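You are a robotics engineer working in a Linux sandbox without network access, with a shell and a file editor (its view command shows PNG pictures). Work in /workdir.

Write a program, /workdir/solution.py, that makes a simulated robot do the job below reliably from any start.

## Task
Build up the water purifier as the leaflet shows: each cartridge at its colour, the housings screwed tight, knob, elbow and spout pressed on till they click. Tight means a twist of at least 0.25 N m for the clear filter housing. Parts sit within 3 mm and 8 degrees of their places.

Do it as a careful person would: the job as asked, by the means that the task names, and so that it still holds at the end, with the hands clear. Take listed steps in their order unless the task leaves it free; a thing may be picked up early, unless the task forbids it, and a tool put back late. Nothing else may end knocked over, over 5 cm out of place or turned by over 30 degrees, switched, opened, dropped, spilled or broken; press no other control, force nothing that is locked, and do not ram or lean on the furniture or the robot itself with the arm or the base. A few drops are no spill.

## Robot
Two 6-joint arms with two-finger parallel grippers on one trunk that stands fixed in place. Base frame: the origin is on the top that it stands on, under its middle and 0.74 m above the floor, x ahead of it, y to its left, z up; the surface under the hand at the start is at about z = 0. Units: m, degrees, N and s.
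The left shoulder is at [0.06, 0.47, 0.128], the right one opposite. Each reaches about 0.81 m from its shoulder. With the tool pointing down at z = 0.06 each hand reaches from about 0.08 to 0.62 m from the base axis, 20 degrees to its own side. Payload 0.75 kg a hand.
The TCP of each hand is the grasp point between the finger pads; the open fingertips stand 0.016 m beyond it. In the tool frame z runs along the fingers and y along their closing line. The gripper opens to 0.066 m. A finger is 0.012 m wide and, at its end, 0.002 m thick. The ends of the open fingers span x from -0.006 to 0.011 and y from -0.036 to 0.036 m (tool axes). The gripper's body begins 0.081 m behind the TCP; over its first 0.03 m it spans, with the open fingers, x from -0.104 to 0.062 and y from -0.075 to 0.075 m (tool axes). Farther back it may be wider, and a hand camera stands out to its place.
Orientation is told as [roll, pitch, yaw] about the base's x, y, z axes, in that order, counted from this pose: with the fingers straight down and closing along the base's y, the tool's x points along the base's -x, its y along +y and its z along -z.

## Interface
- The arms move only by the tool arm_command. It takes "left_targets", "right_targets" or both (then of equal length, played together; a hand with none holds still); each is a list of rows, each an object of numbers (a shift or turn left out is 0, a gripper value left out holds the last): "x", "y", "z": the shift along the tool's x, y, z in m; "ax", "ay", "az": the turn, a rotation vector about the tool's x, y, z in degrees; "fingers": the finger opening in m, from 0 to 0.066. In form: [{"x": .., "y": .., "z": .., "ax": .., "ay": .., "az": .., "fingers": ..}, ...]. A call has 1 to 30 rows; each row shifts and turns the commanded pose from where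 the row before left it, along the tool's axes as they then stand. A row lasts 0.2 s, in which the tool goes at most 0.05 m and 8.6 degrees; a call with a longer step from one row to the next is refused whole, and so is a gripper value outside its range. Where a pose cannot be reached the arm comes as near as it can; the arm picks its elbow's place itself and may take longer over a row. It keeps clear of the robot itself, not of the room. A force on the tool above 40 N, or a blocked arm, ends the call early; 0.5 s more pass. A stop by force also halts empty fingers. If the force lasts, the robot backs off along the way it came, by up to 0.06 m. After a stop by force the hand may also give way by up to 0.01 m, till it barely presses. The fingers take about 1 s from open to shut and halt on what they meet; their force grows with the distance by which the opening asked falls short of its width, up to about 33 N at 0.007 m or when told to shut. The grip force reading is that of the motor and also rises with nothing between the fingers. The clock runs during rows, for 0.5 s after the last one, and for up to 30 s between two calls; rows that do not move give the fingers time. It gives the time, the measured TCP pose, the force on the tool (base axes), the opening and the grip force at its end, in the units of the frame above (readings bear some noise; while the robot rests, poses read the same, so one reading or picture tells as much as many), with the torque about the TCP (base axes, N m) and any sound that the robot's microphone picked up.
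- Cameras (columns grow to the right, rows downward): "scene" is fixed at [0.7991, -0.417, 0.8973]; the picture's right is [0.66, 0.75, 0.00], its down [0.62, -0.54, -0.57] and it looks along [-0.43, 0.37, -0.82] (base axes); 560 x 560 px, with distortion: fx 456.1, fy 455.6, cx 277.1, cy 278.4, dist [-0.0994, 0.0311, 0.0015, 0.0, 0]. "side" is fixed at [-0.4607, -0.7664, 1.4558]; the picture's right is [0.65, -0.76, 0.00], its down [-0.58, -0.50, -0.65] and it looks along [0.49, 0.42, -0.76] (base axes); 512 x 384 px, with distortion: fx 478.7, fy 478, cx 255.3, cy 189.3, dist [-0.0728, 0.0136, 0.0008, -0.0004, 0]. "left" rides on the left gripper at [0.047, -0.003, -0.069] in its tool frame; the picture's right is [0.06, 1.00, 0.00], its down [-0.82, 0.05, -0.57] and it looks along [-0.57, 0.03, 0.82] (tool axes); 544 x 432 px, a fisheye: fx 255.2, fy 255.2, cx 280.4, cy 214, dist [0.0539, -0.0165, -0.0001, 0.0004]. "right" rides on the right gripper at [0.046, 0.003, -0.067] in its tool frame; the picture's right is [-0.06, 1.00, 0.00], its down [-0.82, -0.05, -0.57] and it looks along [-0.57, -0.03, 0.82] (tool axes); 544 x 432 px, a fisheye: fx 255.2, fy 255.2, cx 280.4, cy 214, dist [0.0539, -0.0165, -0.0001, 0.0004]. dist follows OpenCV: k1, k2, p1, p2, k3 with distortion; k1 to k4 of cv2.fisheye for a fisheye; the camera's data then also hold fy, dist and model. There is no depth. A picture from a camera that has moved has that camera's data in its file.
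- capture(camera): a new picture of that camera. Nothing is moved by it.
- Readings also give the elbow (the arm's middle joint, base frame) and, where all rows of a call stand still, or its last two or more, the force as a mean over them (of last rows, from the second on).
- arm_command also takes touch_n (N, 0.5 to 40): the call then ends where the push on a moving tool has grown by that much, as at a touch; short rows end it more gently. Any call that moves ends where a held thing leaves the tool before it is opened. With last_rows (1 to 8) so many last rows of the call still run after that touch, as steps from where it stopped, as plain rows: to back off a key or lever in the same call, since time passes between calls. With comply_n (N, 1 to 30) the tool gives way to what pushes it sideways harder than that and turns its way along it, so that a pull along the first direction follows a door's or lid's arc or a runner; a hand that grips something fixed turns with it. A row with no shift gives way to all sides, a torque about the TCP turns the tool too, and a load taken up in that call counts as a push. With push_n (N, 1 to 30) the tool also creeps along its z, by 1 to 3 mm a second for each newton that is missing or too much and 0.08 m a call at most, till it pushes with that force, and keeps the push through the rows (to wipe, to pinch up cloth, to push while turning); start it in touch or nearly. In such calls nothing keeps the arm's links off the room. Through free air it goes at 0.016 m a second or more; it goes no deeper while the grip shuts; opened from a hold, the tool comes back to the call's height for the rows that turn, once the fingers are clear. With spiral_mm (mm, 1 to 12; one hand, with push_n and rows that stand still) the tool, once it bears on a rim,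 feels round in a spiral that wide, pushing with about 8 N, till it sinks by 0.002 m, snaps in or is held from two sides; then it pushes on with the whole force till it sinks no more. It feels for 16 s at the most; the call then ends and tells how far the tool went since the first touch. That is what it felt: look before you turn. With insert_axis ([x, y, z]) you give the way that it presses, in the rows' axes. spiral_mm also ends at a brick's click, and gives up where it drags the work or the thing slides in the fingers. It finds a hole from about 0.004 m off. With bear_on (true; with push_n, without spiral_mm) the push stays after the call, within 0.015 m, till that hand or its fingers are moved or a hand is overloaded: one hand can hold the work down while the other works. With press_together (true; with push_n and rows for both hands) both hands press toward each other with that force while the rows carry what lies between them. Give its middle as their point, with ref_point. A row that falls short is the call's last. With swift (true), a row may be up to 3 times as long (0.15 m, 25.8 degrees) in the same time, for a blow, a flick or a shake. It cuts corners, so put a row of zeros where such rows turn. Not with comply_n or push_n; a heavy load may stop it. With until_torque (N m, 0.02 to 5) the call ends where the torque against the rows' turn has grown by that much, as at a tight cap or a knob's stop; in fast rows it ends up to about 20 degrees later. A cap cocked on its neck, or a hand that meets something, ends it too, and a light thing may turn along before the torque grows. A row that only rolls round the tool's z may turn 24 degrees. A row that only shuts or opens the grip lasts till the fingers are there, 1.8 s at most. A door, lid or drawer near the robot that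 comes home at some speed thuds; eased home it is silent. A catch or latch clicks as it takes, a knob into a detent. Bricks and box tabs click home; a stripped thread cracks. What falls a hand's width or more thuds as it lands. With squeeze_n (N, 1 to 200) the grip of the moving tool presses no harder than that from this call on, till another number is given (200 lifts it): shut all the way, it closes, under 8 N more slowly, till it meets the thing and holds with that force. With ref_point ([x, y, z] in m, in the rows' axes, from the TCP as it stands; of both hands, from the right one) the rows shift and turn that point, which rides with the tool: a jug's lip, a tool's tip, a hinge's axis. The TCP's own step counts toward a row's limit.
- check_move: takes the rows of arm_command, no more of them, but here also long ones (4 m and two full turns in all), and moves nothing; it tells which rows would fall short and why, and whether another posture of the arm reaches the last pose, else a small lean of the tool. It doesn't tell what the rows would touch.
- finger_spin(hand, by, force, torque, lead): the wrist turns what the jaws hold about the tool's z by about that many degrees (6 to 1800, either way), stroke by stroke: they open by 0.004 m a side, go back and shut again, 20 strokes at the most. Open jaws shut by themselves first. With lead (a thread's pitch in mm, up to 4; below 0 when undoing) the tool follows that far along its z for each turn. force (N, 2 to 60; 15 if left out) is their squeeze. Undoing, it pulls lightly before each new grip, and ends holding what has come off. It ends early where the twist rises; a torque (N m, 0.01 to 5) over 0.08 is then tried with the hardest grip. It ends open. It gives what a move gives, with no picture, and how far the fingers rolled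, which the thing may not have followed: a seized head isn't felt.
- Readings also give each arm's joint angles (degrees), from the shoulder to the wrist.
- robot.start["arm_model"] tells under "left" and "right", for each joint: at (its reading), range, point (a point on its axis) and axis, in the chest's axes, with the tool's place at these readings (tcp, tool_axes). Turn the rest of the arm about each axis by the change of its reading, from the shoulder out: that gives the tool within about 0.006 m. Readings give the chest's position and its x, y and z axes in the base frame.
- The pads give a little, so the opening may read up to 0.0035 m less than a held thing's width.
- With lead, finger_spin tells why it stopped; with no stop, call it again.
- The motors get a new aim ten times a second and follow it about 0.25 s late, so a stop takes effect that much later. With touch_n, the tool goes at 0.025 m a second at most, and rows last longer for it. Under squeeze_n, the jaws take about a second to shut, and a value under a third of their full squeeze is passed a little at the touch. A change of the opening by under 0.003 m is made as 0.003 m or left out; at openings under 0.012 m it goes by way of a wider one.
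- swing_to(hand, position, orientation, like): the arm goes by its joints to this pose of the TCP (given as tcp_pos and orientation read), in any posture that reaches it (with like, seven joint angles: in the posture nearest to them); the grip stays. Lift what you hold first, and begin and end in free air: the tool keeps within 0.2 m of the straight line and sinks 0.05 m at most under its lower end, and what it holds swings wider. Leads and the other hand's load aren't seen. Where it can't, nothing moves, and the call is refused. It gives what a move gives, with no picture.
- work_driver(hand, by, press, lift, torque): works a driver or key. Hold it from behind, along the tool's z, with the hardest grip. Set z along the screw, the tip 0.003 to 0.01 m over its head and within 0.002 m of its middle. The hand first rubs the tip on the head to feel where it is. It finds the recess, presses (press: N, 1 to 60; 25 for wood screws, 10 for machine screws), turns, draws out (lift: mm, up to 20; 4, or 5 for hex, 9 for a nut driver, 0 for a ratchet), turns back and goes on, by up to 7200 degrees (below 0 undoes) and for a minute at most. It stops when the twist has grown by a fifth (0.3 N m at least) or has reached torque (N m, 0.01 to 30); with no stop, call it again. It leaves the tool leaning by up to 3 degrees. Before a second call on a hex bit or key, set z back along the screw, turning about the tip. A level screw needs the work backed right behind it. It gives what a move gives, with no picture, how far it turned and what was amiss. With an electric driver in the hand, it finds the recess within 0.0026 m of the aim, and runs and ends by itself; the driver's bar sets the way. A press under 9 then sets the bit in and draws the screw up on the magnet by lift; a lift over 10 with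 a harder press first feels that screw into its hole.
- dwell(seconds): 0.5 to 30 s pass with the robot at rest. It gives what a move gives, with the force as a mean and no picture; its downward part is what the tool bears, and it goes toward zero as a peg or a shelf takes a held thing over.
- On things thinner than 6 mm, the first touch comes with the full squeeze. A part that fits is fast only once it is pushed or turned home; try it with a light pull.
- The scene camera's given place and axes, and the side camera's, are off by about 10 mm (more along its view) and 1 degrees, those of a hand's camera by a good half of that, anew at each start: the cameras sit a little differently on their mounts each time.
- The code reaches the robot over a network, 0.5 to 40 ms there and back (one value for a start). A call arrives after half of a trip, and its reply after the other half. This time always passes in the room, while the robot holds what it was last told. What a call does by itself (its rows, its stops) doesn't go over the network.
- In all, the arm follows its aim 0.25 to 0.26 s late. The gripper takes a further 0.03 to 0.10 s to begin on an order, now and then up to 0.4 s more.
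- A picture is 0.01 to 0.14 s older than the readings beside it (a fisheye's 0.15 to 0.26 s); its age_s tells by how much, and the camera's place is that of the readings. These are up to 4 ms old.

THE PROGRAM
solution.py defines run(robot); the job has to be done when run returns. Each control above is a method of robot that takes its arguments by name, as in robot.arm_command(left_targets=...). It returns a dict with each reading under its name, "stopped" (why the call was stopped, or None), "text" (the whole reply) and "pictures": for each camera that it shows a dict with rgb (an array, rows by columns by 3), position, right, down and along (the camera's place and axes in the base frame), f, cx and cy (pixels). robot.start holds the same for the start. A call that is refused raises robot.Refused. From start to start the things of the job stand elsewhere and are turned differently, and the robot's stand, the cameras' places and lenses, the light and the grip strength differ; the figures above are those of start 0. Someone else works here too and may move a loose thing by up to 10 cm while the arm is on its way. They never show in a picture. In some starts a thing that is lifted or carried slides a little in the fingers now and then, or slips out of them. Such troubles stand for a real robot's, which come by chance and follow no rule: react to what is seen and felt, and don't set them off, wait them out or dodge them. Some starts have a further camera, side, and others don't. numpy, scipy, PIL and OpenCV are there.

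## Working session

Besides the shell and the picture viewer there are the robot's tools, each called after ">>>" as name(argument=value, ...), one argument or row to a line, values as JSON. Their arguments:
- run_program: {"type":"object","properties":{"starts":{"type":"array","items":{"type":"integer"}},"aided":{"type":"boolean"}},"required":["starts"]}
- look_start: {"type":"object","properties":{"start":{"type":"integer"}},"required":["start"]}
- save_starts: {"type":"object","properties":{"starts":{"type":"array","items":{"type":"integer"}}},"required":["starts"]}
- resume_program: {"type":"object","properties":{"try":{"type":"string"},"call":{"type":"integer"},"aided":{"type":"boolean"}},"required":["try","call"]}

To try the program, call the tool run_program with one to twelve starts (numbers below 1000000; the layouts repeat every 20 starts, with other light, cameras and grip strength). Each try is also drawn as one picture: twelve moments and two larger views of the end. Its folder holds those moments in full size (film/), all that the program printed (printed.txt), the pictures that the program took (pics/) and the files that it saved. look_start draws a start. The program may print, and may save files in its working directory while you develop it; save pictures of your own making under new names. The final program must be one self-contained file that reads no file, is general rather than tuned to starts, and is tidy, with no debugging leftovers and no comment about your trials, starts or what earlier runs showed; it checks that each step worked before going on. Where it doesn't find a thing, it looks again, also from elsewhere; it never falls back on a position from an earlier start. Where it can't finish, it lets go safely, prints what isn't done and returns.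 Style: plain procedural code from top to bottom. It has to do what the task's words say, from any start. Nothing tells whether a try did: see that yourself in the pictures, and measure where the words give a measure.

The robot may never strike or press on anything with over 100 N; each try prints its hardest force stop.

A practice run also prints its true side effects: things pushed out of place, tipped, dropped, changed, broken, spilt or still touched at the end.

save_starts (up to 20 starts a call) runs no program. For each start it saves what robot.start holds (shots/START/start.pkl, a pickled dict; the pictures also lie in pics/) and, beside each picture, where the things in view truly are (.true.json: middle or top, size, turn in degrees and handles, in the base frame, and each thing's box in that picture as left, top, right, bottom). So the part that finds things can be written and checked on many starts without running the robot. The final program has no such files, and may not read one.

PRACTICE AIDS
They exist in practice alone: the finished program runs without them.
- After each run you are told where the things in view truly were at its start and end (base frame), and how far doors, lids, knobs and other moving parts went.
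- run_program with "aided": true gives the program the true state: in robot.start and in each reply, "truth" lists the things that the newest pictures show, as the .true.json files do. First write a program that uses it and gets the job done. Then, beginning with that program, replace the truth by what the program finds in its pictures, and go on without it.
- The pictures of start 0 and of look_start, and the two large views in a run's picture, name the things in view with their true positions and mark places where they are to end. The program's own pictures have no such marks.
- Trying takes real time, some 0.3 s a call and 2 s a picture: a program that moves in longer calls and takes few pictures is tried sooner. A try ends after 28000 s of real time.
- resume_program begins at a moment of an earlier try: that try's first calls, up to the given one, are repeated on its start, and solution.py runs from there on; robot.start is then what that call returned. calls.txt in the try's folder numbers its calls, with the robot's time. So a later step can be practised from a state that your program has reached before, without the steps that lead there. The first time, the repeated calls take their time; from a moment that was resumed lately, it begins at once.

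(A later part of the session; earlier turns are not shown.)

```bash
cd /workdir && cat src/c_eye.py src/d_find.py
```

```text
# ---------------------------------------------------------------- the hand cameras

def mount_of(hand, picture):
    """The camera's given place on the tool."""
    left, _, right = np.linalg.svd(np.stack([picture["right"], picture["down"], picture["along"]], 1))
    return invert(read_pose(hand)) @ frame(picture["position"], left @ right)


def true_mount(hand, calibration):
    mount = world["mount"][hand]
    return frame(mount[:3, 3] + calibration[EYE_SHIFT], spin(calibration[EYE_TURN]) @ mount[:3, :3])


def eye_pose(view, calibration=None):
    hand = view["hand"]
    calibration = world["calibration"][hand] if calibration is None else calibration
    return (foot_pose(hand, calibration) @ nominal_pose(hand, view["joints"] + calibration[OFFSETS])
            @ true_mount(hand, calibration))


def project(lens, eye, points):
    local = (points - eye[:3, 3]) @ eye[:3, :3]
    off_axis = np.hypot(local[..., 0], local[..., 1]) + 1e-12
    angle = np.minimum(np.arctan2(off_axis, local[..., 2]), 1.7)
    scale = angle * np.polyval([*lens["dist"][::-1], 1], angle ** 2) / off_axis
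    return np.stack([lens["f"] * scale * local[..., 0] + lens["cx"], lens["fy"] * scale * local[..., 1] + lens["cy"]], -1)


def sample(image, pixels):
    """The image's values at pixels given as rows by columns by 2."""
    pixels = pixels.astype(np.float32)
    return cv2.remap(image, pixels[..., 0], pixels[..., 1], cv2.INTER_LINEAR, borderMode=cv2.BORDER_CONSTANT)


def finger_section(depth, gap):
    """The x and y ranges of one finger at this z of the tool."""
    back = FINGERTIP - depth
    return ((max(-0.002 - 0.45 * back, -0.028), min(0.010 + 0.37 * back, 0.033)),
            (gap / 2, gap / 2 + min(0.002 + 0.38 * back, 0.025)))


def open_field(hand, lens, gap):
    """Where the picture shows the room, and neither the fingers nor the dark corners."""
    field = np.zeros(lens["rgb"].shape[:2], np.uint8)
    cv2.circle(field, (int(lens["cx"]), int(lens["cy"])), int(1.07 * lens["f"]), 1, -1)
    field[:3], field[-45:], field[:, :3], field[:, -3:] = 0, 0, 0, 0
    eye = true_mount(hand, world["calibration"][hand])
    for side, depth in itertools.product((-1, 1), np.arange(FINGERTIP, -0.075, -0.008)):
        corners = [(x, side * y, z) for z in (depth, depth - 0.008) for xs, ys in [finger_section(z, gap)]
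                   for x in np.linspace(*xs, 4) for y in np.linspace(*ys, 3)]
        cv2.fillConvexPoly(field, cv2.convexHull(project(lens, eye, np.array(corners)).astype(np.int32)), 0)
    return cv2.erode(field, np.ones((7, 7), np.uint8)).astype(np.float32)


def view_of(hand, picture):
    return {"hand": hand, "joints": read_joints(hand), "lens": picture, "maps": {},
            "field": open_field(hand, picture, finger_gap(hand))}


def look(hand):
    call("dwell", seconds=0.5)
    return view_of(hand, world["robot"].capture(camera=hand)["pictures"][hand])


def colour_cast(views):
    """The factors that make the grey trays neutral in a camera's pictures."""
    spots = np.mgrid[0.2:0.55:0.005, -0.5:0.5:0.005, 0:1].reshape(3, 1, -1).T.reshape(1, -1, 3)
    colours = []
    for view in views:
        pixels = project(view["lens"], eye_pose(view), spots)
        colours.append(sample(view["lens"]["rgb"], pixels)[sample(view["field"], pixels) > 0.99])
    colours = np.concatenate(colours).astype(float)
    red, green, blue = colours.T
    grey = colours[(np.abs(blue - red) < 0.14 * (blue + red)) & (green > 80) & (colours.max(1) < 235)]
    return np.median(grey[:, 1:2] / grey, 0) if len(grey) > 200 else np.ones(3)


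def balanced(view):
    """The picture without the camera's colour cast, scaled so that its usual brightness is 160."""
    if "balanced" not in view["maps"]:
        picture = view["lens"]["rgb"].astype(np.float32) * world["white"][view["hand"]].astype(np.float32)
        usual = np.median(picture[::4, ::4, 1][view["field"][::4, ::4] > 0])
        view["maps"]["balanced"] = picture * np.float32(np.clip(160 / max(usual, 1), 0.7, 1.6))
    return view["maps"]["balanced"]


def standing_out(view):
    """How much each pixel differs from the background around it."""
    picture = np.clip(balanced(view) * 0.8, 0, 255).astype(np.uint8)
    difference = cv2.GaussianBlur(picture.astype(np.float32) - cv2.medianBlur(picture, 51), (0, 0), 0.8)
    return np.abs(difference[..., 1]) + 1.5 * np.abs(difference[..., 2] - difference[..., 0])


def gleam(picture):
    """How much narrow stripes and spots are brighter than what is beside them."""
    disc = cv2.getStructuringElement(cv2.MORPH_ELLIPSE, (25, 25))
    return cv2.morphologyEx(cv2.GaussianBlur(picture, (0, 0), 0.7), cv2.MORPH_TOPHAT, disc)


def contrast_map(view, tint):
    """A picture that is brighter on things of this tint than around them. White may be lit or shaded: any change counts."""
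    if tint not in view["maps"]:
        red, green, blue = np.moveaxis(balanced(view), 2, 0)
        recipe = {"blue": lambda: 0.55 * blue - red, "clear": lambda: 1.5 * (0.9 * blue - red), "red": lambda: red - green,
                  "orange": lambda: 0.7 * red - blue, "slab": lambda: blue, "flange": lambda: blue, "green": lambda: green,
                  "white": lambda: balanced(view),
                  "black": lambda: -np.maximum(red, blue), "hole": lambda: -red,
                  "steel": lambda: 60 * np.tanh(standing_out(view) / 30)}
        view["maps"][tint] = np.ascontiguousarray(recipe[tint](), np.float32)
    return view["maps"][tint]


def ramp(values, low, high):
    return np.clip((values - low) / (high - low), 0, 1)


def likeness_map(view, tint):
    """From 0 to 1, how much each pixel looks like this tint."""
    if ("like", tint) not in view["maps"]:
        red, green, blue = np.moveaxis(balanced(view), 2, 0)
        cool, ruddy, yellow = ((a - b) / (a + b + 20) for a, b in ((blue, red), (red, green), (green, blue)))
        grey, glare = ramp(np.abs(cool), 0.16, 0.09), ramp(view["lens"]["rgb"], 238.0, 251.0)
        recipe = {"blue": lambda: ramp(cool, 0.19, 0.33), "clear": lambda: ramp(cool, 0.035, 0.09),
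                  "red": lambda: ramp(ruddy, 0.14, 0.26) * ramp(yellow, 0.16, 0.08),
                  "orange": lambda: ramp(red - blue + 40 * glare[..., 0], 95, 120) * ramp(yellow, 0.06, 0.12),
                  "white": lambda: np.maximum(ramp(green, 175, 215), glare[..., 1]) * grey,
                  "black": lambda: ramp(np.maximum(red, blue), 125, 90), "hole": lambda: ramp(red, 110, 60),
                  "steel": lambda: ramp(gleam(blue), 20, 50) * ramp(cool, 0.2, 0.1), "flange": lambda: likeness_map(view, "steel"),
                  "plain": lambda: ramp(standing_out(view), 30, 14),
                  "wood": lambda: ramp(cool, -0.11, -0.16) * ramp(cool, -0.5, -0.42) * ramp(yellow, 0.02, 0.06)}
        view["maps"]["like", tint] = np.ascontiguousarray(recipe[tint](), np.float32)
    return view["maps"]["like", tint]


# ---------------------------------------------------------------- fitting outlines

def cylinder_outline(eye, start, axis, size, radius, bore):
    """Points on a cylinder's outline as seen from the eye, with the outline's direction and the way out."""
    height = np.dot(eye - start, axis)
    toward = eye - start - height * axis
    edge = np.arccos(min(1.0, radius / (length(toward) + 1e-9)))
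    first = unit(toward)
    second = np.cross(axis, first)
    rows = []
    if edge > 0.3 and not bore:
        count = int(size / 0.006 + 0.7)
        for side in (-edge, edge):
            out = np.cos(side) * first + np.sin(side) * second
            rows += [(start + (k + 0.5) / count * size * axis + radius * out, axis, out) for k in range(count)]
    if radius > 0.0046:
        count = int(12 + radius / 0.001)
        angles = ((np.arange(count) + 0.5) / count - 0.5) * 2 * np.pi
        outs = np.outer(np.cos(angles), first) + np.outer(np.sin(angles), second)
        for level, sign, faces_eye in ((0, -1, height < 0), (size, 1, height > size)):
            shown = outs[np.full(count, faces_eye) if bore else (np.abs(angles) > edge) == faces_eye]
            rows += zip(start + level * axis + radius * shown, np.cross(axis, shown), shown + sign * axis)
    return rows


def slab_outline(eye, pose):
    """The top edges of the base that stand against the table."""
    rows = []
    for side, sign in itertools.product((0, 1), (-1, 1)):
        out, along = sign * pose[:3, side], pose[:3, 1 - side]
        middle = pose[:3, 3] + SLAB[side] * out + (SLAB[2] - 0.001) * pose[:3, 2]
        if np.dot(eye - middle, out) < 0:
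            rows += [(middle + step * along, along, out + pose[:3, 2])
                     for step in np.arange(0.012 - SLAB[1 - side], SLAB[1 - side] - 0.011, 0.012)]
    return rows


def outline(view, kind, pose, others=None):
    """The visible outline of a thing: points, pixels, outward normals in the picture and tints."""
    eye, lens, own = eye_pose(view), view["lens"], solids(shape_of(kind), pose)
    rows, tints = [], []
    for start, axis, size, radius, tint in zip(*own.values()):
        found = cylinder_outline(eye[:3, 3], start, axis, size, radius, tint == "hole") if tint != "None" else []
        rows, tints = rows + found, tints + [tint] * len(found)
    if kind == "base":
        found = slab_outline(eye[:3, 3], pose)
        rows, tints = rows + found, tints + ["slab"] * len(found)
    (points, along, out), tints = np.moveaxis(np.array(rows), 1, 0), np.array(tints, object)
    sight = points - eye[:3, 3]
    across = unit(np.cross(along, sight))
    across *= np.sign(np.sum(across * out, 1))[:, None]
    scene = own if others is None else joined([own, others])
    hits = ray_hits(eye[:3, 3], unit(sight + 0.0007 * across), scene)
    hidden = hits.min(1) < length(sight) - 0.002
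    merged = np.isfinite(hits.min(1)) & (scene["tint"][hits.argmin(1)] == tints)
    pixels = project(lens, eye, points)
    way = unit(project(lens, eye, points + 1e-4 * along) - pixels)
    normals = np.stack([way[:, 1], -way[:, 0]], 1)
    normals *= np.sign(np.sum(normals * (project(lens, eye, points + 1e-4 * across) - pixels), 1))[:, None]
    keep = ~hidden & ~merged & (sample(view["field"], pixels[None])[0] > 0.99)
    return points[keep], pixels[keep], normals[keep], tints[keep]


def find_edges(view, pixels, normals, tints, reach):
    """How far along each normal the thing's edge lies, and whether there is a clear one."""
    steps = np.arange(-reach - 1.5, reach + 1.51, 0.5)
    offsets, clear = np.zeros(len(pixels)), np.zeros(len(pixels), bool)
    for tint in set(tints):
        chosen = tints == tint
        profile = sample(contrast_map(view, tint), pixels[chosen, None] + steps[:, None] * normals[chosen, None])
        drop = profile[:, :-4] - profile[:, 4:]
        drop = length(drop) if drop.ndim == 3 else drop
        peaks = drop[:, 1:-1] * (drop[:, 1:-1] >= drop[:, :-2]) * (drop[:, 1:-1] >= drop[:, 2:])
        best, line = np.argmax(peaks * (1 - 0.4 * (steps[3:-3] / reach) ** 2), 1), np.arange(len(drop))
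        before, peak, after = (drop[line, best + k] for k in range(3))
        offsets[chosen] = steps[3 + best] + np.clip((before - after) / np.minimum(before - 2 * peak + after, -1e-6), -2, 2) / 4
        clear[chosen] = peaks[line, best] > 16
    if len(pixels):
        beyond = pixels + (offsets + np.array([[3], [9]]))[..., None] * normals
        on_finger = (sample(contrast_map(view, "green"), beyond)[0] < 30) & (sample(view["field"], beyond)[1] < 0.99)
        clear &= ~on_finger | (tints == "hole")
    return offsets, clear


def nudged(pose, change, pivot):
    """The pose after a small shift (m) and turn (degrees) about the pivot."""
    turn = spin(change[3:6])
    return frame(pivot + change[:3] + turn @ (pose[:3, 3] - pivot), turn @ pose[:3, :3])


def fit(kind, pose, views, spread, reaches=(8, 5, 3, 2, 2), others=None, axes=np.eye(3)):
    """Moves a thing's outline onto the edges in the views. The spread, along and about the axes, holds it back.

    Gives the pose, the share of the outline that lies on edges, the number of such points and the fit's information."""
    both = np.kron(np.eye(2), axes)
    prior = np.zeros((8, 8))
    prior[:6, :6], prior[6:, 6:] = both @ np.diag(np.asarray(spread, float) ** -2) @ both.T, np.eye(2) / 0.5 ** 2
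    middle, total = middle_of(kind), np.zeros(8)
    for reach in reaches:
        pivot, rows, offsets, shown = carry(pose, middle), [np.zeros((0, 8))], [np.zeros(0)], 0
        for view in views:
            points, pixels, normals, tints = outline(view, kind, pose, others) if in_sight(view, pivot) else ([],) * 4
            if len(points):
                offset, clear = find_edges(view, pixels, normals, tints, reach)
                moved = project(view["lens"], eye_pose(view), points[:, None] + 1e-5 * np.eye(3))
                pull = np.sum((moved - pixels[:, None]) * normals[:, None], 2) / 1e-5
                row = np.column_stack([pull, np.radians(np.cross(points - pivot, pull)), tints != "slab", tints == "slab"])
                rows, offsets, shown = rows + [row[clear]], offsets + [offset[clear]], shown + len(points)
        rows, offsets, change = np.concatenate(rows), np.concatenate(offsets), np.zeros(8)
        for scale in (reach / 2, reach / 3, reach / 4, reach / 4):
            weighed = rows.T / (1 + ((offsets - rows @ change) / scale) ** 2) / (2 * scale) ** 2
            change = np.linalg.solve(weighed @ rows + prior, weighed @ offsets - prior @ total)
        pose = nudged(pose, change, pivot)
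        total[:6] += change[:6]
    support = int(np.sum(np.abs(offsets - rows @ change) < np.maximum(1.1, 0.0005 * length(rows[:, :3]))))
    information = np.linalg.inv(np.linalg.inv(weighed @ rows + prior)[:6, :6])
    return {"pose": pose, "share": support / max(shown, 1), "support": support, "shown": shown,
            "information": information, "pivot": pivot}


def in_sight(view, point):
    eye = eye_pose(view)
    return angle_between(point - eye[:3, 3], eye[:3, 2]) < 72


def slid_into_place(view, kind, pose, reach):
    """The pose after the shift across the picture that lays the outline best on edges."""
    points, pixels, normals, tints = outline(view, kind, pose)
    if len(points) < 10:
        return pose
    steps = np.arange(-reach, reach + 1, 2.0)
    shifts, score = np.stack(np.meshgrid(steps, steps), -1).reshape(-1, 1, 2), 0
    for tint in set(tints):
        smooth, chosen = cv2.GaussianBlur(contrast_map(view, tint), (0, 0), 2), tints == tint
        inside, outside = (sample(smooth, pixels[chosen] + shifts + side * normals[chosen]) for side in (-3, 3))
        score = score + np.clip(inside - outside, 0, 100).sum(1)
    eye, middle = eye_pose(view), points.mean(0)
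    moved = project(view["lens"], eye, middle + 1e-3 * np.eye(3)) - project(view["lens"], eye, middle)
    return shifted(pose, 1e-3 * np.linalg.pinv(moved.T) @ shifts[np.argmax(score), 0])


# ---------------------------------------------------------------- calibrating the arms on the base

def sight_base(view):
    """Notes how the base stands to the camera in this view, if it shows clearly."""
    guess = slid_into_place(view, "base", world["base"], 44)
    found = fit("base", guess, [view], [0.03, 0.03, 0.03, 10, 10, 10], (12, 10, 8, 5, 3, 2, 2))
    if found["share"] > 0.7 and found["support"] > 70:
        to_eye = invert(eye_pose(view))
        both = np.kron(np.eye(2), to_eye[:3, :3])
        covariance = both @ np.linalg.inv(found["information"]) @ both.T + np.diag([1e-4] * 3 + [0.04] * 3) ** 2
        world["sightings"].append({"view": {key: view[key] for key in ("hand", "joints")}, "stand": len(world["stands"]) - 1,
                                   "pose": to_eye @ found["pose"], "pivot": carry(invert(found["pose"]), found["pivot"]),
                                   "weight": np.linalg.cholesky(np.linalg.inv(covariance)).T})
    return found


def calibrate():
    """Finds both arms' calibration, and where the base stood, from all sightings."""
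    size = len(CALIBRATION_SPREAD)

    def unpack(x):
        return ({hand: x[k * size:(k + 1) * size] * CALIBRATION_SPREAD for k, hand in enumerate(HANDS)},
                [flat_pose(*stand) for stand in x[2 * size:].reshape(-1, 3) * [0.01, 0.01, 1]])

    def misfit(x):
        calibration, stands = unpack(x)
        rows = [x[:2 * size]]
        for seen in world["sightings"]:
            pose = invert(eye_pose(seen["view"], calibration[seen["view"]["hand"]])) @ stands[seen["stand"]]
            rows.append(seen["weight"] @ np.concatenate([carry(pose, seen["pivot"]) - carry(seen["pose"], seen["pivot"]),
                                                         spin_of(pose[:3, :3] @ seen["pose"][:3, :3].T)]))
        return np.concatenate(rows)

    x = np.concatenate([world["calibration"][hand] / CALIBRATION_SPREAD for hand in HANDS]
                       + [[100 * stand[0, 3], 100 * stand[1, 3], bearing(stand[:, 0])] for stand in world["stands"]])
    x = least_squares(misfit, x, max_nfev=8).x
    solution = least_squares(misfit, x, loss="cauchy", f_scale=3, max_nfev=8)
    old, (world["calibration"], world["stands"]) = world["calibration"], unpack(solution.x)
    world["base"] = world["stands"][-1]
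    for hand in world["aim"]:
        world["aim"][hand] = world["aim"][hand] + (world["calibration"][hand] - old[hand])[OFFSETS]
    return solution


# ---------------------------------------------------------------- finding things

CELL = 0.002
BENCH = (0.06, 0.64, -0.70, 0.70)     # x and y ranges in which things are looked for
TRAY_TOP = 0.004
LOOSE = [0.01, 0.01, 0.002, 3, 3, 25]
LEAFLET_HALF, LEAFLET_LEAN = 0.21, 0.27

# Rows of marks by which the base is found, and how far behind its middle they lie.
BASE_MARKS = [([upright(SLAB[2], BOSS_TOP, 0.0233, "blue", x) for x, _ in BOSSES], BOSSES[0][1]),
              ([upright(SLAB[2], PORT_TOP, 0.006, "hole", x) for x, _ in (INLET, OUTLET)], INLET[1])]


def chart(views, area=BENCH):
    """A top view of an area that is drawn from several pictures, at any height."""
    xs, ys = np.arange(area[0], area[1], CELL), np.arange(area[2], area[3], CELL)
    return {"views": views, "corner": np.array([xs[0], ys[0]]), "cells": np.stack(np.meshgrid(xs, ys, indexing="ij"), -1),
            "rays": {}, "layers": {}}


def layer(sheet, tint, height):
    """The mean and the greatest likeness of a tint over the views, in the plane at this height."""
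    level = round(height / CELL)
    if level not in sheet["rays"]:
        coarse = sheet["cells"][::5, ::5]
        points, sheet["rays"][level] = np.dstack([coarse, np.full(coarse.shape[:2], level * CELL)]), []
        for view in sheet["views"]:
            eye = eye_pose(view)
            nearness = ramp(length(points - eye[:3, 3]), 0.62, 0.3) ** 2
            sheet["rays"][level].append(np.dstack([project(view["lens"], eye, points), nearness]).astype(np.float32))
    if (tint, level) not in sheet["layers"]:
        size = sheet["cells"].shape[1::-1]
        total, weights, best = (np.zeros(size[::-1], np.float32) for _ in range(3))
        for view, coarse in zip(sheet["views"], sheet["rays"][level]):
            fine = cv2.warpAffine(coarse, np.diag([5.0, 5.0, 0])[:2], size, borderMode=cv2.BORDER_REPLICATE)
            weight, value = sample(view["field"], fine) * fine[..., 2], sample(likeness_map(view, tint), fine)
            total, weights, best = total + weight * value, weights + weight, np.maximum(best, value * (weight > 0.1))
        sheet["layers"][tint, level] = total / (weights + 0.1), best
    return sheet["layers"][tint, level]


def match_map(sheet, shape, pose):
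    """How well a thing, turned and raised as the pose says, matches at each cell."""
    group = solids(shape, pose)
    ends = np.concatenate([group["start"], group["start"] + group["axis"] * group["length"][:, None]])
    steps = np.arange(0, length(ends[:, :2]).max() + group["radius"].max() + 0.008, CELL)
    steps = np.concatenate([-steps[:0:-1], steps])
    cells = np.stack(np.meshgrid(steps, steps, indexing="ij"), -1).reshape(-1, 2)
    product, tints = 1, sorted(set(group["tint"]) - {"None"})
    for tint in tints:
        own, score = group["tint"] == tint, 0
        low, high = ends[np.tile(own, 2), 2].min(), ends[np.tile(own, 2), 2].max()
        shares = (0.97,) if tint == "hole" else (0.6,) if high - low < 0.025 else (0.35, 0.65, 0.95)
        for height in CELL * np.round((low + (high - low) * np.array(shares)) / CELL):
            apart = distances(np.column_stack([cells, np.full(len(cells), height)]), group)
            inside = (apart[:, own].min(1) < 0) & ((apart[:, group["tint"] == "hole"] > 0.002).all(1) | (tint == "hole"))
            around = (apart[:, own].min(1) > 0.002) & (apart[:, own].min(1) < 0.008)
            if tint == "clear":
                around &= apart.min(1) > 0.002
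            kernel = inside / max(inside.sum(), 1) - (1 if tint in ("steel", "flange") else 0.6) * around / max(around.sum(), 1)
            score = score + cv2.filter2D(layer(sheet, tint, height)[0], -1, kernel.reshape(len(steps), -1).astype(np.float32),
                                         borderType=cv2.BORDER_CONSTANT) / len(shares)
        product = product * np.maximum(cv2.dilate(score, np.ones((5, 5))) if tint == "steel" else score, 0.03)
    return product ** (1 / len(tints))


def peaks(sheet, scores):
    """The best cells of several score maps, as (score, x, y, number of the map)."""
    best = np.max(scores, 0)
    rows, columns = np.nonzero((best == cv2.dilate(best, np.ones((13, 13), np.uint8))) & (best > 0.12))
    found = [(best[r, c], *sheet["cells"][r, c], int(np.argmax([score[r, c] for score in scores]))) for r, c in zip(rows, columns)]
    return sorted(found, reverse=True)


def nearest_views(views, point, count=6):
    def shows(view):
        return in_sight(view, point) and sample(view["field"], project(view["lens"], eye_pose(view), point)[None, None])[0, 0] > 0

    return sorted(filter(shows, views), key=lambda view: length(eye_pose(view)[:3, 3] - point))[:count]


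def solids_of(things):
    return joined([solids(shape_of(thing["kind"]), thing["pose"]) for thing in things]) if things else None


def all_but(thing):
    """The solids of the base and of the other things that are known."""
    return solids_of([{"kind": "base", "pose": world["base"]}] + [other for other in world["things"] if other is not thing])


def centre_of(thing):
    return carry(thing["pose"], middle_of(thing["kind"]))


def overlaps(kind, pose, others):
    own = solids(SHAPES[kind], pose)
    cores = np.concatenate([own["start"] + own["axis"] * own["length"][:, None] * share for share in (0.1, 0.5, 0.9)])
    return others is not None and distances(cores, others).min() < 0


def floor_under(point):
    """The height of what a loose thing would lie on here."""
    return SLAB[2] if np.all(np.abs(carry(invert(world["base"]), point)[:2]) < SLAB[:2]) else TRAY_TOP


def candidates(sheet, kind, count, others, floor=TRAY_TOP):
    """Fitted poses of things of this kind that lie on this floor in the charted area, each with a merit."""
    def possible(seed):
        centre = carry(seed[1], middle_of(kind))
        return floor_under(centre) == floor and leaflet_distance(centre[None])[0] > 0 and not overlaps(kind, seed[1], others)

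    found = []
    for rank, (axes, height, bearings, odds) in enumerate(POSTURES[kind]):
        poses = [frame([0, 0, height + floor], about_z(360 * k / bearings) @ axes) for k in range(bearings)]
        poses = [shifted(pose, -(pose[:3, :3] @ middle_of(kind)) * [1, 1, 0]) for pose in poses]
        shape = TELLTALES.get(kind, SHAPES[kind]) if rank == 0 else SHAPES[kind]
        seeds = [(score, shifted(poses[number], [x, y, 0]))
                 for score, x, y, number in peaks(sheet, [match_map(sheet, shape, pose) for pose in poses])]
        for score, pose in itertools.islice(filter(possible, seeds), count + 2):
            result = fit(kind, pose, nearest_views(sheet["views"], carry(pose, middle_of(kind))), LOOSE, (6, 4, 3, 2), others)
            doubts = sum(length(result["pivot"] - place) < 0.025 for name, place in world["decoys"] if name == kind)
            found.append({**result, "kind": kind, "rank": rank, "odds": odds, "merit": odds * score * result["share"] * 0.4 ** doubts})
    return found


def area_around(point, half):
    return point[0] - half, point[0] + half, point[1] - half, point[1] + half


def search(views):
    """Lists the loose things that are still wanted, the most telling kinds first."""
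    world["sheet"], world["things"] = chart(views), []
    on_base = chart(views, area_around(world["base"][:3, 3], 0.16))
    for kinds in (("housing",), CARTRIDGES, ("ring",), ("stopper", "elbow"), ("spout",), ("knob", "holder")):
        wanted, others = {kind: world["wanted"][kind] for kind in kinds}, all_but(None)
        found = [thing for kind in kinds if wanted[kind] for thing in candidates(world["sheet"], kind, wanted[kind], others)]
        found += [{**thing, "merit": 0.7 * thing["merit"]} for kind in kinds if wanted[kind] and world["begun"] == kind
                  for thing in candidates(on_base, kind, 0, others, SLAB[2])]
        for thing in sorted(found, key=lambda thing: -thing["merit"]):
            if wanted[thing["kind"]] and thing["merit"] > 0.05 and not overlaps(thing["kind"], thing["pose"], all_but(None)):
                wanted[thing["kind"]] -= 1
                world["things"].append(thing)


def find_base(views):
    """The base's pose from the picture that shows it best, or None."""
    found, turns = [], [flat_pose(0, 0, yaw) for yaw in range(0, 180, 6)]
    for view, (shape, row) in itertools.product(views, BASE_MARKS):
        sheet = chart([view], (0.08, 0.6, -0.3, 0.3))
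        for _, x, y, number in peaks(sheet, [match_map(sheet, shape, turn) for turn in turns])[:1]:
            for flip in (0, 180):
                pose = shifted(turns[number], [x, y, 0]) @ flat_pose(0, 0, flip) @ frame([0, -row, 0])
                found.append(fit("base", pose, [view], [0.03, 0.03, 0.03, 10, 10, 10], (10, 8, 5, 3, 2)))
    found = [result for result in found if result["share"] > 0.7 and result["support"] > 60]
    return levelled(max(found, key=lambda result: result["support"] * result["share"] ** 4)["pose"]) if found else None


def levelled(pose):
    return flat_pose(pose[0, 3], pose[1, 3], bearing(pose[:, 0]))


def find_leaflet(views):
    """The middle of the leaflet's front foot: a wide patch beyond the work that has bare table before and beside it."""
    sheet = chart(views, (0.4, 0.72, -0.5, 0.5))
    x, y = np.abs(np.mgrid[-40:41, -125:126] * CELL) * np.stack([np.sign(np.arange(-40, 41))[:, None], np.ones((81, 1))])
    parts = [(x > 0) & (y < LEAFLET_HALF), (x < 0) & (x > -0.011) & (y < 0.12), (x > 0.02) & (y > LEAFLET_HALF)]
    kernel = sum(weight * part / part.sum() for weight, part in zip((-2, 0.7, 1.3), parts))
    score = cv2.filter2D(layer(sheet, "wood", 0)[0], -1, kernel.astype(np.float32))[:-45]
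    return sheet["cells"][np.unravel_index(np.argmax(score), score.shape)]


def leaflet_distance(points):
    foot, middle = world["leaflet"]
    before, beside = foot + LEAFLET_LEAN * points[:, 2] - points[:, 0], np.abs(points[:, 1] - middle) - LEAFLET_HALF
    return np.minimum(np.maximum(before, beside), 0) + np.hypot(np.maximum(before, 0), np.maximum(beside, 0))


def read_labels(views):
    """The cartridges' colours in the order of the bosses, from the labels on the base's front, or None."""
    patch = np.mgrid[-0.025:0.0251:0.001, 0:1, 0.013:0.0211:0.001].reshape(3, 1, -1).T.reshape(1, -1, 3)
    colours = []
    for x, _ in BOSSES:
        points, seen = carry(world["base"], patch + [x, -SLAB[1], 0]), []
        for view in views:
            pixels = project(view["lens"], eye_pose(view), points)
            facing = angle_between(eye_pose(view)[:3, 3] - points[0].mean(0), -world["base"][:3, 1]) < 66
            if facing and in_sight(view, points[0, 0]) and sample(view["field"], pixels).min() > 0.99:
                seen.append(np.median(sample(balanced(view), pixels)[0], 0))
        if not seen:
            return None
        colours.append(np.median(seen, 0))
    red, green, blue = np.transpose(colours)
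    orange, black, white = np.argmax((red - blue) / (red + blue + 20)), np.argmin(red), np.argmax(blue)
    names = {orange: "orange", black: "black", white: "white"}
    return [names[number] for number in range(3)] if len(names) == 3 else None
```

```bash
cd /workdir && cat src/e_room.py src/f_plan.py
```

```text
# ---------------------------------------------------------------- keeping clear

def box_points(*ranges):
    grid = np.stack(np.meshgrid(*(np.linspace(low, high, int((high - low) / 0.014) + 2) for low, high in ranges)), -1).reshape(-1, 3)
    return grid[np.any((grid == grid.min(0)) | (grid == grid.max(0)), 1)]


# Points on the gripper's rail, its camera, the block opposite and the wrist.
HAND_BODY = np.concatenate([box_points((-0.035, 0.028), (-0.075, 0.075), (-0.105, -0.081)),
                            box_points((0.035, 0.062), (-0.01, 0.01), (-0.095, -0.072)),
                            box_points((-0.104, -0.06), (-0.025, 0.025), (-0.135, -0.081)),
                            *(circle(0.042, 13) + depth * UP for depth in np.arange(-0.12, -0.25, -0.02))])
FIXTURES = [upright(0, 0.8, 0.045, None)] + [upright(0, top, radius, None, *SHOULDER[hand][:2])
                                             for hand in HANDS for top, radius in ((0.025, 0.1), (0.15, 0.075))]
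FLAT_RING = [upright(-RING_WALL, RING_WALL, RING_RADIUS + RING_WALL, None)]
RACK = [((-0.032, y, -0.005), (0.032, y, -0.005), 0.003, None) for y in (-0.009, 0.009)]
CRUISE = 0.17    # nothing on the table but the leaflet is as high


@functools.lru_cache(None)
def finger_points(gap):
    return np.array([(x, side * y, z) for z in (FINGERTIP, 0.011, 0.004, -0.006, -0.02, -0.035, -0.05, -0.065)
                     for xs, ys in [finger_section(z, gap)] for x in np.linspace(*xs, 3) for y in ys for side in (-1, 1)])


def hand_points(hand):
    """Points on the hand and on what it holds, in the tool's frame."""
    points = [HAND_BODY, finger_points(round(finger_gap(hand), 3))]
    if hand in world["held"]:
        load = world["held"][hand]
        points += [carry(load["in_hand"], end + circle(radius, 9)) for *ends, radius, _ in SHAPES[load["kind"]] for end in ends]
    return np.concatenate(points)


def obstacles(without=None):
    groups = [solids(FIXTURES, np.eye(4)), solids(shape_of("base"), world["base"])]
    for thing in world["things"]:
        if thing is not without:
            groups.append(solids(FLAT_RING if thing["kind"] == "ring" else SHAPES[thing["kind"]], thing["pose"]))
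        if thing.get("racked"):
            groups.append(solids(RACK, thing["pose"]))
    return joined(groups)


def clearance(points, group):
    """How far the points keep from the solids, the base's slab and the leaflet, up to 0.04 m."""
    near = distances(points[::11], group).min(0) < 0.06
    apart = distances(points, {key: values[near] for key, values in group.items()}).min(initial=0.04)
    over_slab = length(np.maximum(np.abs(carry(invert(world["base"]), points)) - SLAB, 0)).min()
    return min(apart, over_slab, leaflet_distance(points).min() - 0.004)


# ---------------------------------------------------------------- travelling

def nearest_hand(point):
    return min(HANDS, key=lambda hand: length(point - SHOULDER[hand]))


def aloft(hand, q, level):
    """The joint angles after the hand has risen above the level: straight up while it can, then from the shoulder."""
    points = hand_points(hand)
    for _ in range(60):
        pose = pose_at(hand, q)
        if carry(pose, points)[:, 2].min() >= level:
            break
        higher = easy_joints(hand, shifted(pose, 0.005 * UP))
        q = higher if higher is not None and np.abs(higher - q).max() < 10 else q - [0, 1, 0, 0, 0, 0]
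    return q


def way_is_free(hand, start, end, level, group):
    clouds = [carry(pose_at(hand, q), hand_points(hand)) for q in np.linspace(start, end, int(np.abs(end - start).max() / 5) + 2)]
    gaps = [clearance(cloud, group) for cloud in clouds]
    return min(cloud[:, 2].min() for cloud in clouds) > level and min(gaps) > min(0.025, 0.8 * gaps[0], 0.8 * gaps[-1])


def travel(hand, goal):
    """Goes to a pose in free air, if it is far then over everything on the table."""
    start, end, group = joints(hand), joints_for(hand, goal), obstacles()
    if end is None:
        raise Trouble(f"the {hand} hand does not reach there")
    low = min(carry(pose, hand_points(hand))[:, 2].min() for pose in (tool(hand), goal))
    if length(tool(hand)[:3, 3] - goal[:3, 3]) < 0.15 and way_is_free(hand, start, end, low - 0.012, group):
        return swing(hand, end)
    for level, detour in itertools.product(CRUISE + np.array([0.005, 0.04, 0.08]), ([], [parking(hand)])):
        stops = [aloft(hand, start, level), *detour, aloft(hand, end, level)]
        if all(way_is_free(hand, a, b, CRUISE - 0.01, group) for a, b in zip(stops, stops[1:])):
            break
    else:
        raise Trouble(f"there is no free way for the {hand} hand")
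    for before, q in zip([start, *stops], [*stops, end]):
        if np.abs(q - before).max() > 0.5:
            swing(hand, q)


def overhead(hand, turn, reach, height, tilt=0):
    """A pose over the table, so far from the shoulder and turned so far toward the other arm."""
    point = SHOULDER[hand] * [1, 1, 0] + about_z(turn if hand == "right" else -turn) @ [reach, 0, height]
    return frame(point, leaning(hand, point, tilt))


def parking(hand):
    return joints_for(hand, overhead(hand, 15, 0.25, 0.28))


def park(hand):
    if np.abs(joints(hand) - parking(hand)).max() > 3:
        travel(hand, pose_at(hand, parking(hand)))


def give_way_to(hand):
    """Parks the other hand."""
    park(HANDS[1 - HANDS.index(hand)])


def rise(hand, height):
    start = joints(hand)
    lowest = carry(tool(hand), hand_points(hand))[:, 2].min()
    glide({hand: pose_at(hand, aloft(hand, start, lowest + height))}, 0.012)


# ---------------------------------------------------------------- looking around

# Poses for a look over the whole table, and other ones for a second look.
ROUNDS = [[(-5, 0.24, 0.28, 0), (-3, 0.38, 0.28, -5), (20, 0.41, 0.28, -5), (20, 0.30, 0.28, 0), (45, 0.26, 0.28, 0),
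           (42, 0.42, 0.28, -3), (62, 0.43, 0.28, 0), (78, 0.32, 0.28, 0)],
          [(-25, 0.3, 0.25, -8), (-10, 0.45, 0.23, -12), (5, 0.22, 0.24, -22), (10, 0.34, 0.21, -8), (30, 0.44, 0.22, -10),
           (35, 0.33, 0.21, -8), (50, 0.22, 0.24, -22), (52, 0.48, 0.21, -3), (72, 0.42, 0.22, -10)]]


def survey(number):
    views = []
    for hand in HANDS:
        give_way_to(hand)
        grip(WIDE_OPEN, hand)
        for place in ROUNDS[number % len(ROUNDS)]:
            travel(hand, overhead(hand, *place))
            views.append(look(hand))
    return views


def viewpoints(hand, point, near, far, lowest):
    """Joint angles at which the camera has a free look at the point from such a distance."""
    chance, group, found = np.random.default_rng(len(world["decoys"])), obstacles(), []
    for _ in range(700):
        axes = leaning(hand, point, *chance.uniform([-35, -180, -70], [45, 180, 70]))
        sight = unit(np.array([-0.15, chance.uniform(-0.3, 0.3), 1])) * chance.uniform(near, far)
        pose = frame(point - axes @ (sight + world["mount"][hand][:3, 3]), axes)
        q = easy_joints(hand, pose)
        if q is not None and q[4] > 25 and abs(q[3]) < 70:
            points = carry(pose, hand_points(hand))
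            if points[:, 2].min() > lowest and clearance(points, group) > 0.025:
                found.append(q)
    if not found:
        raise Trouble(f"the {hand} hand has no way to look there")
    return np.array(found)


def calibrate_on_base(count):
    """Each hand looks at the base from postures that differ as much as may be."""
    world["stands"].append(world["base"])
    views = []
    for hand in HANDS:
        give_way_to(hand)
        postures = viewpoints(hand, carry(world["base"], [0, 0, 0.04]), 0.2, 0.33, CRUISE + 0.01)
        weighed, chosen = postures * [3, 2, 2, 1.5, 1.5, 0.35], [int(np.argmax(postures[:, 5]))]
        while len(chosen) < count:
            chosen.append(int(np.argmax(np.min(length(weighed[:, None] - weighed[chosen]), 1))))
        for q in sorted(postures[chosen], key=lambda q: q[5]):
            travel(hand, pose_at(hand, q))
            views.append(look(hand))
            sight_base(views[-1])
    for hand in HANDS:
        if sum(seen["view"]["hand"] == hand and seen["stand"] == len(world["stands"]) - 1 for seen in world["sightings"]) < count / 2:
            raise Trouble("the base does not show where it was seen")
    calibrate()
    return views


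def close_views(point, top, others):
    """Two close looks at a point from different sides."""
    hand = nearest_hand(point)
    give_way_to(hand)
    postures, views = viewpoints(hand, point, 0.16, 0.25, max(0.1, top + 0.03)), []
    eyes = np.array([(pose_at(hand, q) @ world["mount"][hand])[:3, 3] for q in postures])
    sights = unit(eyes - point)
    costs = 12 * length(eyes - point) + 3 * (1 - sights[:, 2]) + 3 * np.isfinite(ray_hits(point + 0.005 * UP, sights, others).min(1))
    for _ in range(2):
        best = np.argmin(costs + length((postures - joints(hand)) * [1, 1, 1, 1, 1, 0.5]) / 120)
        travel(hand, pose_at(hand, postures[best]))
        views.append(look(hand))
        costs += 4 * ramp(sights @ sights[best], 0.8, 0.95)
    return views


def extent(thing):
    """The heights of a thing's lowest and highest points."""
    own = solids(SHAPES[thing["kind"]], thing["pose"])
    ends = np.stack([own["start"][:, 2], own["start"][:, 2] + own["axis"][:, 2] * own["length"]])
    bulge = own["radius"] * length(own["axis"][:, :2])
    return (ends - bulge).min(), (ends + bulge).max()


def rack_bearing(views, pose):
    """The direction of the bars under a ring, or None if there are none."""
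    cells = np.dstack([*np.mgrid[-0.015:0.0151:0.001, -0.015:0.0151:0.001], np.full((31, 31), -0.003)]) + pose[:3, 3]
    along_x, along_y = np.gradient(np.mean([sample(contrast_map(view, "green"), project(view["lens"], eye_pose(view), cells))
                                            for view in views], 0))
    stripes = np.mean((along_x + 1j * along_y) ** 2)
    return np.degrees(np.angle(stripes)) / 2 + 90 if abs(stripes) > 15 else None


def examine(thing):
    """Finds out from near by how a thing lies. It may have been moved since it was seen."""
    kind, others = thing["kind"], all_but(thing)
    for _ in range(3):
        centre = centre_of(thing)
        views = close_views(centre, extent(thing)[1], others)
        sheet = chart(views, area_around(centre, 0.14))
        found = [{"pose": thing["pose"], "merit": 0.6, "odds": 1}]
        for floor in {TRAY_TOP, floor_under(centre)}:
            found += sorted(candidates(sheet, kind, 1, others, floor), key=lambda option: -option["merit"])[:4]
        found = [{**option, **fit(kind, option["pose"], views, [0.004] * 3 + [8] * 3, (5, 3, 2, 2), others)} for option in found]
        best = max(found, key=lambda option: option["share"] ** 3 * (option["merit"] * option["odds"]) ** 0.3
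                   * min(1, option["support"] / 40) / (1 + length(option["pivot"] - centre) / 0.3))
        if best["share"] < LEAST_SHARE.get(kind, 0.6):
            break
        thing.update(pose=best["pose"], share=best["share"])
        if length(best["pivot"] - centre) < 0.04:
            bars = rack_bearing(views, thing["pose"]) if kind == "ring" else None
            thing["racked"] = bars is not None
            if thing["racked"]:
                thing["pose"] = thing["pose"] @ flat_pose(0, 0, bars - bearing(thing["pose"][:, 0]))
            return True
    return False


def locate(kind):
    """A loose thing of this kind, examined; one on the base comes first. Where none is known, the table is searched again."""
    while True:
        known = [thing for thing in world["things"] if thing["kind"] == kind]
        if known:
            thing = max(known, key=lambda thing: (floor_under(centre_of(thing)), -thing.get("failures", 0), thing["merit"]))
            if examine(thing):
                return thing
            forget(thing)
            world["decoys"].append((kind, centre_of(thing)))
        elif world["searches"] < 3:
            world["searches"] += 1
            search(survey(world["searches"]))
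        else:
            raise Trouble("it is not to be found")


def forget(thing):
    world["things"] = [other for other in world["things"] if other is not thing]


# ---------------------------------------------------------------- planning grasps

def fan(point, width, angles, closing=0, depth=0.006, cost=0.0):
    """Grasps of a point with the fingers slanted by these angles about their closing line; a low camera is preferred."""
    slants = [about_z(closing) @ about_y(-angle) @ about_z(roll) @ FINGERS_DOWN for angle in angles for roll in (0, 180)]
    return [{"pose": frame(point - axes @ (0.003, 0, depth), axes), "point": np.array(point, float), "width": width,
             "cost": cost + 0.5 * max(0, axes[2, 0])} for axes in slants]


GRASPS = {
    "ring": fan((0, -RING_RADIUS, 0), 0.0044, (-20, 0, 20), depth=0.012) + fan((0, -RING_RADIUS, 0), 0.0044, (0,), depth=0.0145, cost=1),
    "stopper": fan((0, 0, 0.0135), 0.032, range(0, 181, 15), depth=0.008),
    "housing": fan((0, 0, 0.082), 0.056, range(0, 76, 15)) + fan((0, 0, 0.06), 0.056, range(45, 151, 15), cost=0.2),
    "knob": fan((0, 0, 0.014), 0.028, range(0, 136, 15)),
    "elbow": fan((0, 0, 0.027), 0.018, range(-120, 121, 15), 90)
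    + fan((0, -0.0095, 0.0265), 0.039, range(-120, 121, 15), depth=0.01, cost=0.3)
    + fan((0, -0.0095, 0.0265), 0.039, range(-75, 76, 15), depth=0.0135, cost=0.8),
    "spout": fan((0, 0, 0.09), 0.009, range(-45, 46, 15), 90, cost=0.3) + fan((0, 0, 0.06), 0.009, range(-60, 61, 15), 90)
    + fan((0, 0, 0.055), 0.009, range(-105, 106, 15), depth=0.012, cost=0.8),
    **{colour: fan((0, 0, 0.062), 0.038, range(0, 76, 15)) + fan((0, 0, 0.048), 0.038, range(45, 106, 15), cost=0.2)
       for colour in CARTRIDGES},
}
ROUND = ("ring", "stopper", "housing", "knob", *CARTRIDGES)
STOP_COST = 3.0


def turns_of(pose, step=15):
    return [pose @ flat_pose(0, 0, angle) for angle in range(0, 360, step)]


def equal_poses(kind, pose):
    """A round thing is the same however it is turned about its axis."""
    if kind not in ROUND:
        return [pose]
    across = np.cross(UP, pose[:3, 2])
    level = bearing(across @ pose[:3, :3]) - 90 if length(across) > 0.15 else 0
    return turns_of(pose @ flat_pose(0, 0, level))


def posture_cost(hand, pose, lift):
    """How awkward a pose of the tool is for the arm, which must also reach above it."""
    tilt = np.degrees(np.arccos(np.clip(-pose[2, 2], -1, 1)))
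    q = easy_joints(hand, pose) if tilt < 72 and abs(pose[2, 1]) < 0.45 else None
    if q is None or easy_joints(hand, shifted(pose, lift * UP)) is None:
        return np.inf
    return (tilt / 60) ** 2 + (q[3] / 110) ** 2 + (q[5] / 260) ** 2 + ramp(q[4], 30, 14) + 0.5 * ramp(q[2], 45, 27)


def crowding_cost(pose, gap, lift, group, floor=TRAY_TOP, own=None):
    """How near the hand comes to anything on its way straight down to a pose."""
    fingers = carry(pose, finger_points(round(gap, 3)))
    points = np.concatenate([carry(pose, HAND_BODY), fingers])
    if points[:len(HAND_BODY), 2].min() < floor + 0.012 or fingers[:, 2].min() < floor - 0.001:
        return np.inf
    points = np.concatenate([points, fingers + 0.012 * UP, points + lift / 2 * UP, points + lift * UP])
    free = clearance(points, group)
    if free < 0.0005 or (own is not None and distances(points, own).min() < 0.002):
        return np.inf
    return 0.005 / (free + 0.001) + max(0, floor + 0.003 - fingers[:, 2].min()) / 0.002


def easiest(hand, poses, gap, lift, group, floor=TRAY_TOP, owns=None):
    """The cost and the number of the best among poses of the tool."""
    best = np.inf, 0
    for cost, number in sorted((posture_cost(hand, pose, lift), number) for number, pose in enumerate(poses)):
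        if cost + 0.2 >= best[0]:
            break
        best = min(best, (cost + crowding_cost(poses[number], gap, lift, group, floor, owns and owns[number]), number))
    return best


def opening_for(grasp):
    return min(WIDE_OPEN, grasp["width"] + (0.016 if grasp["width"] > 0.006 else 0.01))


def holds(kind, place, group):
    """Adds to a place what each grasp of each hand costs there, and the thing's pose for it."""
    table = np.full((len(HANDS), len(GRASPS[kind]), 2), np.inf)
    owns, first = [solids(SHAPES[kind], pose) for pose in place["poses"]], place["poses"][0]
    top = extent({"kind": kind, "pose": first})[1]
    for (side, hand), (number, grasp) in itertools.product(enumerate(HANDS), enumerate(GRASPS[kind])):
        if length(first[:2, 3] - SHOULDER[hand][:2]) < 0.76:
            lift = max(place["entry"], top - carry(first, grasp["point"])[2]) + 0.025
            table[side, number] = easiest(hand, [pose @ grasp["pose"] for pose in place["poses"]], opening_for(grasp),
                                          lift, group, place.get("floor", TRAY_TOP), owns)
    return {**place, "costs": table[..., 0] + [grasp["cost"] / 2 for grasp in GRASPS[kind]], "choices": table[..., 1]}


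def free_spots(group):
    """For each hand, and for both, a place on the table that is bare and far from other things."""
    sheet, spots = world["sheet"], []
    bare = cv2.erode(layer(sheet, "plain", 0.002)[0], cv2.getStructuringElement(cv2.MORPH_ELLIPSE, (37, 37)))[::5, ::5].ravel()
    cells = np.column_stack([sheet["cells"][::5, ::5].reshape(-1, 2), np.full(len(bare), 0.02)])
    over_slab = length(np.maximum(np.abs(carry(invert(world["base"]), cells)) - SLAB, 0))
    space = np.minimum.reduce([distances(cells, group).min(1), over_slab, leaflet_distance(cells)])
    for wish in (0.36, 0.34), (0.36, -0.34), (0.4, 0):
        score = np.minimum(space, 0.1) + 0.1 * np.minimum(bare, 0.7) - 0.35 * length(cells[:, :2] - wish) - (space < 0.04)
        spots.append(cells[np.argmax(score)] * [1, 1, 0] + TRAY_TOP * UP)
    return spots


def stopping_places(kind, group):
    """Where a thing can be put down between two grasps."""
    places = []
    for spot, (axes, height, _, _) in itertools.product(free_spots(group), RESTING[kind]):
        for yaw in range(0, 360, 30 if axes[2, 2] < 0.5 else 360):
            pose = frame(spot + height * UP, about_z(yaw) @ axes)
            places.append({"poses": equal_poses(kind, shifted(pose, -(pose[:3, :3] @ middle_of(kind)) * [1, 1, 0])), "entry": 0.01})
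    if kind in ("elbow", "spout"):
        ports = [frame([*port, PLUG_SEAT + 0.003]) for port in ((INLET, OUTLET) if kind == "elbow" else (OUTLET,))]
        places += [{"poses": [world["base"] @ pose], "entry": 0.013, "on_base": True} for port in ports for pose in turns_of(port, 30)]
    return places


def plan(thing, goal):
    """The first leg of the cheapest way to bring a thing to its goal: hand, grasp, the thing's pose before and after."""
    kind, group = thing["kind"], obstacles(thing)
    floor = float(np.clip(extent(thing)[0] + 0.001, 0, TRAY_TOP))
    start = holds(kind, {"poses": equal_poses(kind, thing["pose"]), "entry": 0.015, "floor": floor}, group)
    places = [holds(kind, goal, group)]
    if np.min(start["costs"] + places[0]["costs"]) > STOP_COST + 1:
        places += [holds(kind, place, group) for place in stopping_places(kind, group)]
    costs = np.array([place["costs"] for place in places])
    legs, to_go = np.min(costs[:, None] + costs, axis=(2, 3)), np.array([0] + [np.inf] * (len(places) - 1))
    for _ in range(2):
        to_go[1:] = STOP_COST + np.min(legs + to_go, 1)[1:]
    totals = start["costs"] + costs + to_go[:, None, None]
    if not np.isfinite(totals.min()):
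        raise Trouble("no hand can take it as it lies")
    where, side, number = np.unravel_index(np.argmin(totals), totals.shape)
    before, after = (place["poses"][int(place["choices"][side, number])] for place in (start, places[where]))
    return {"hand": HANDS[side], "grasp": GRASPS[kind][number], "before": before, "after": after, "final": where == 0,
            "entry": places[where]["entry"], "on_base": "on_base" in places[where], "cost": totals.min()}
```

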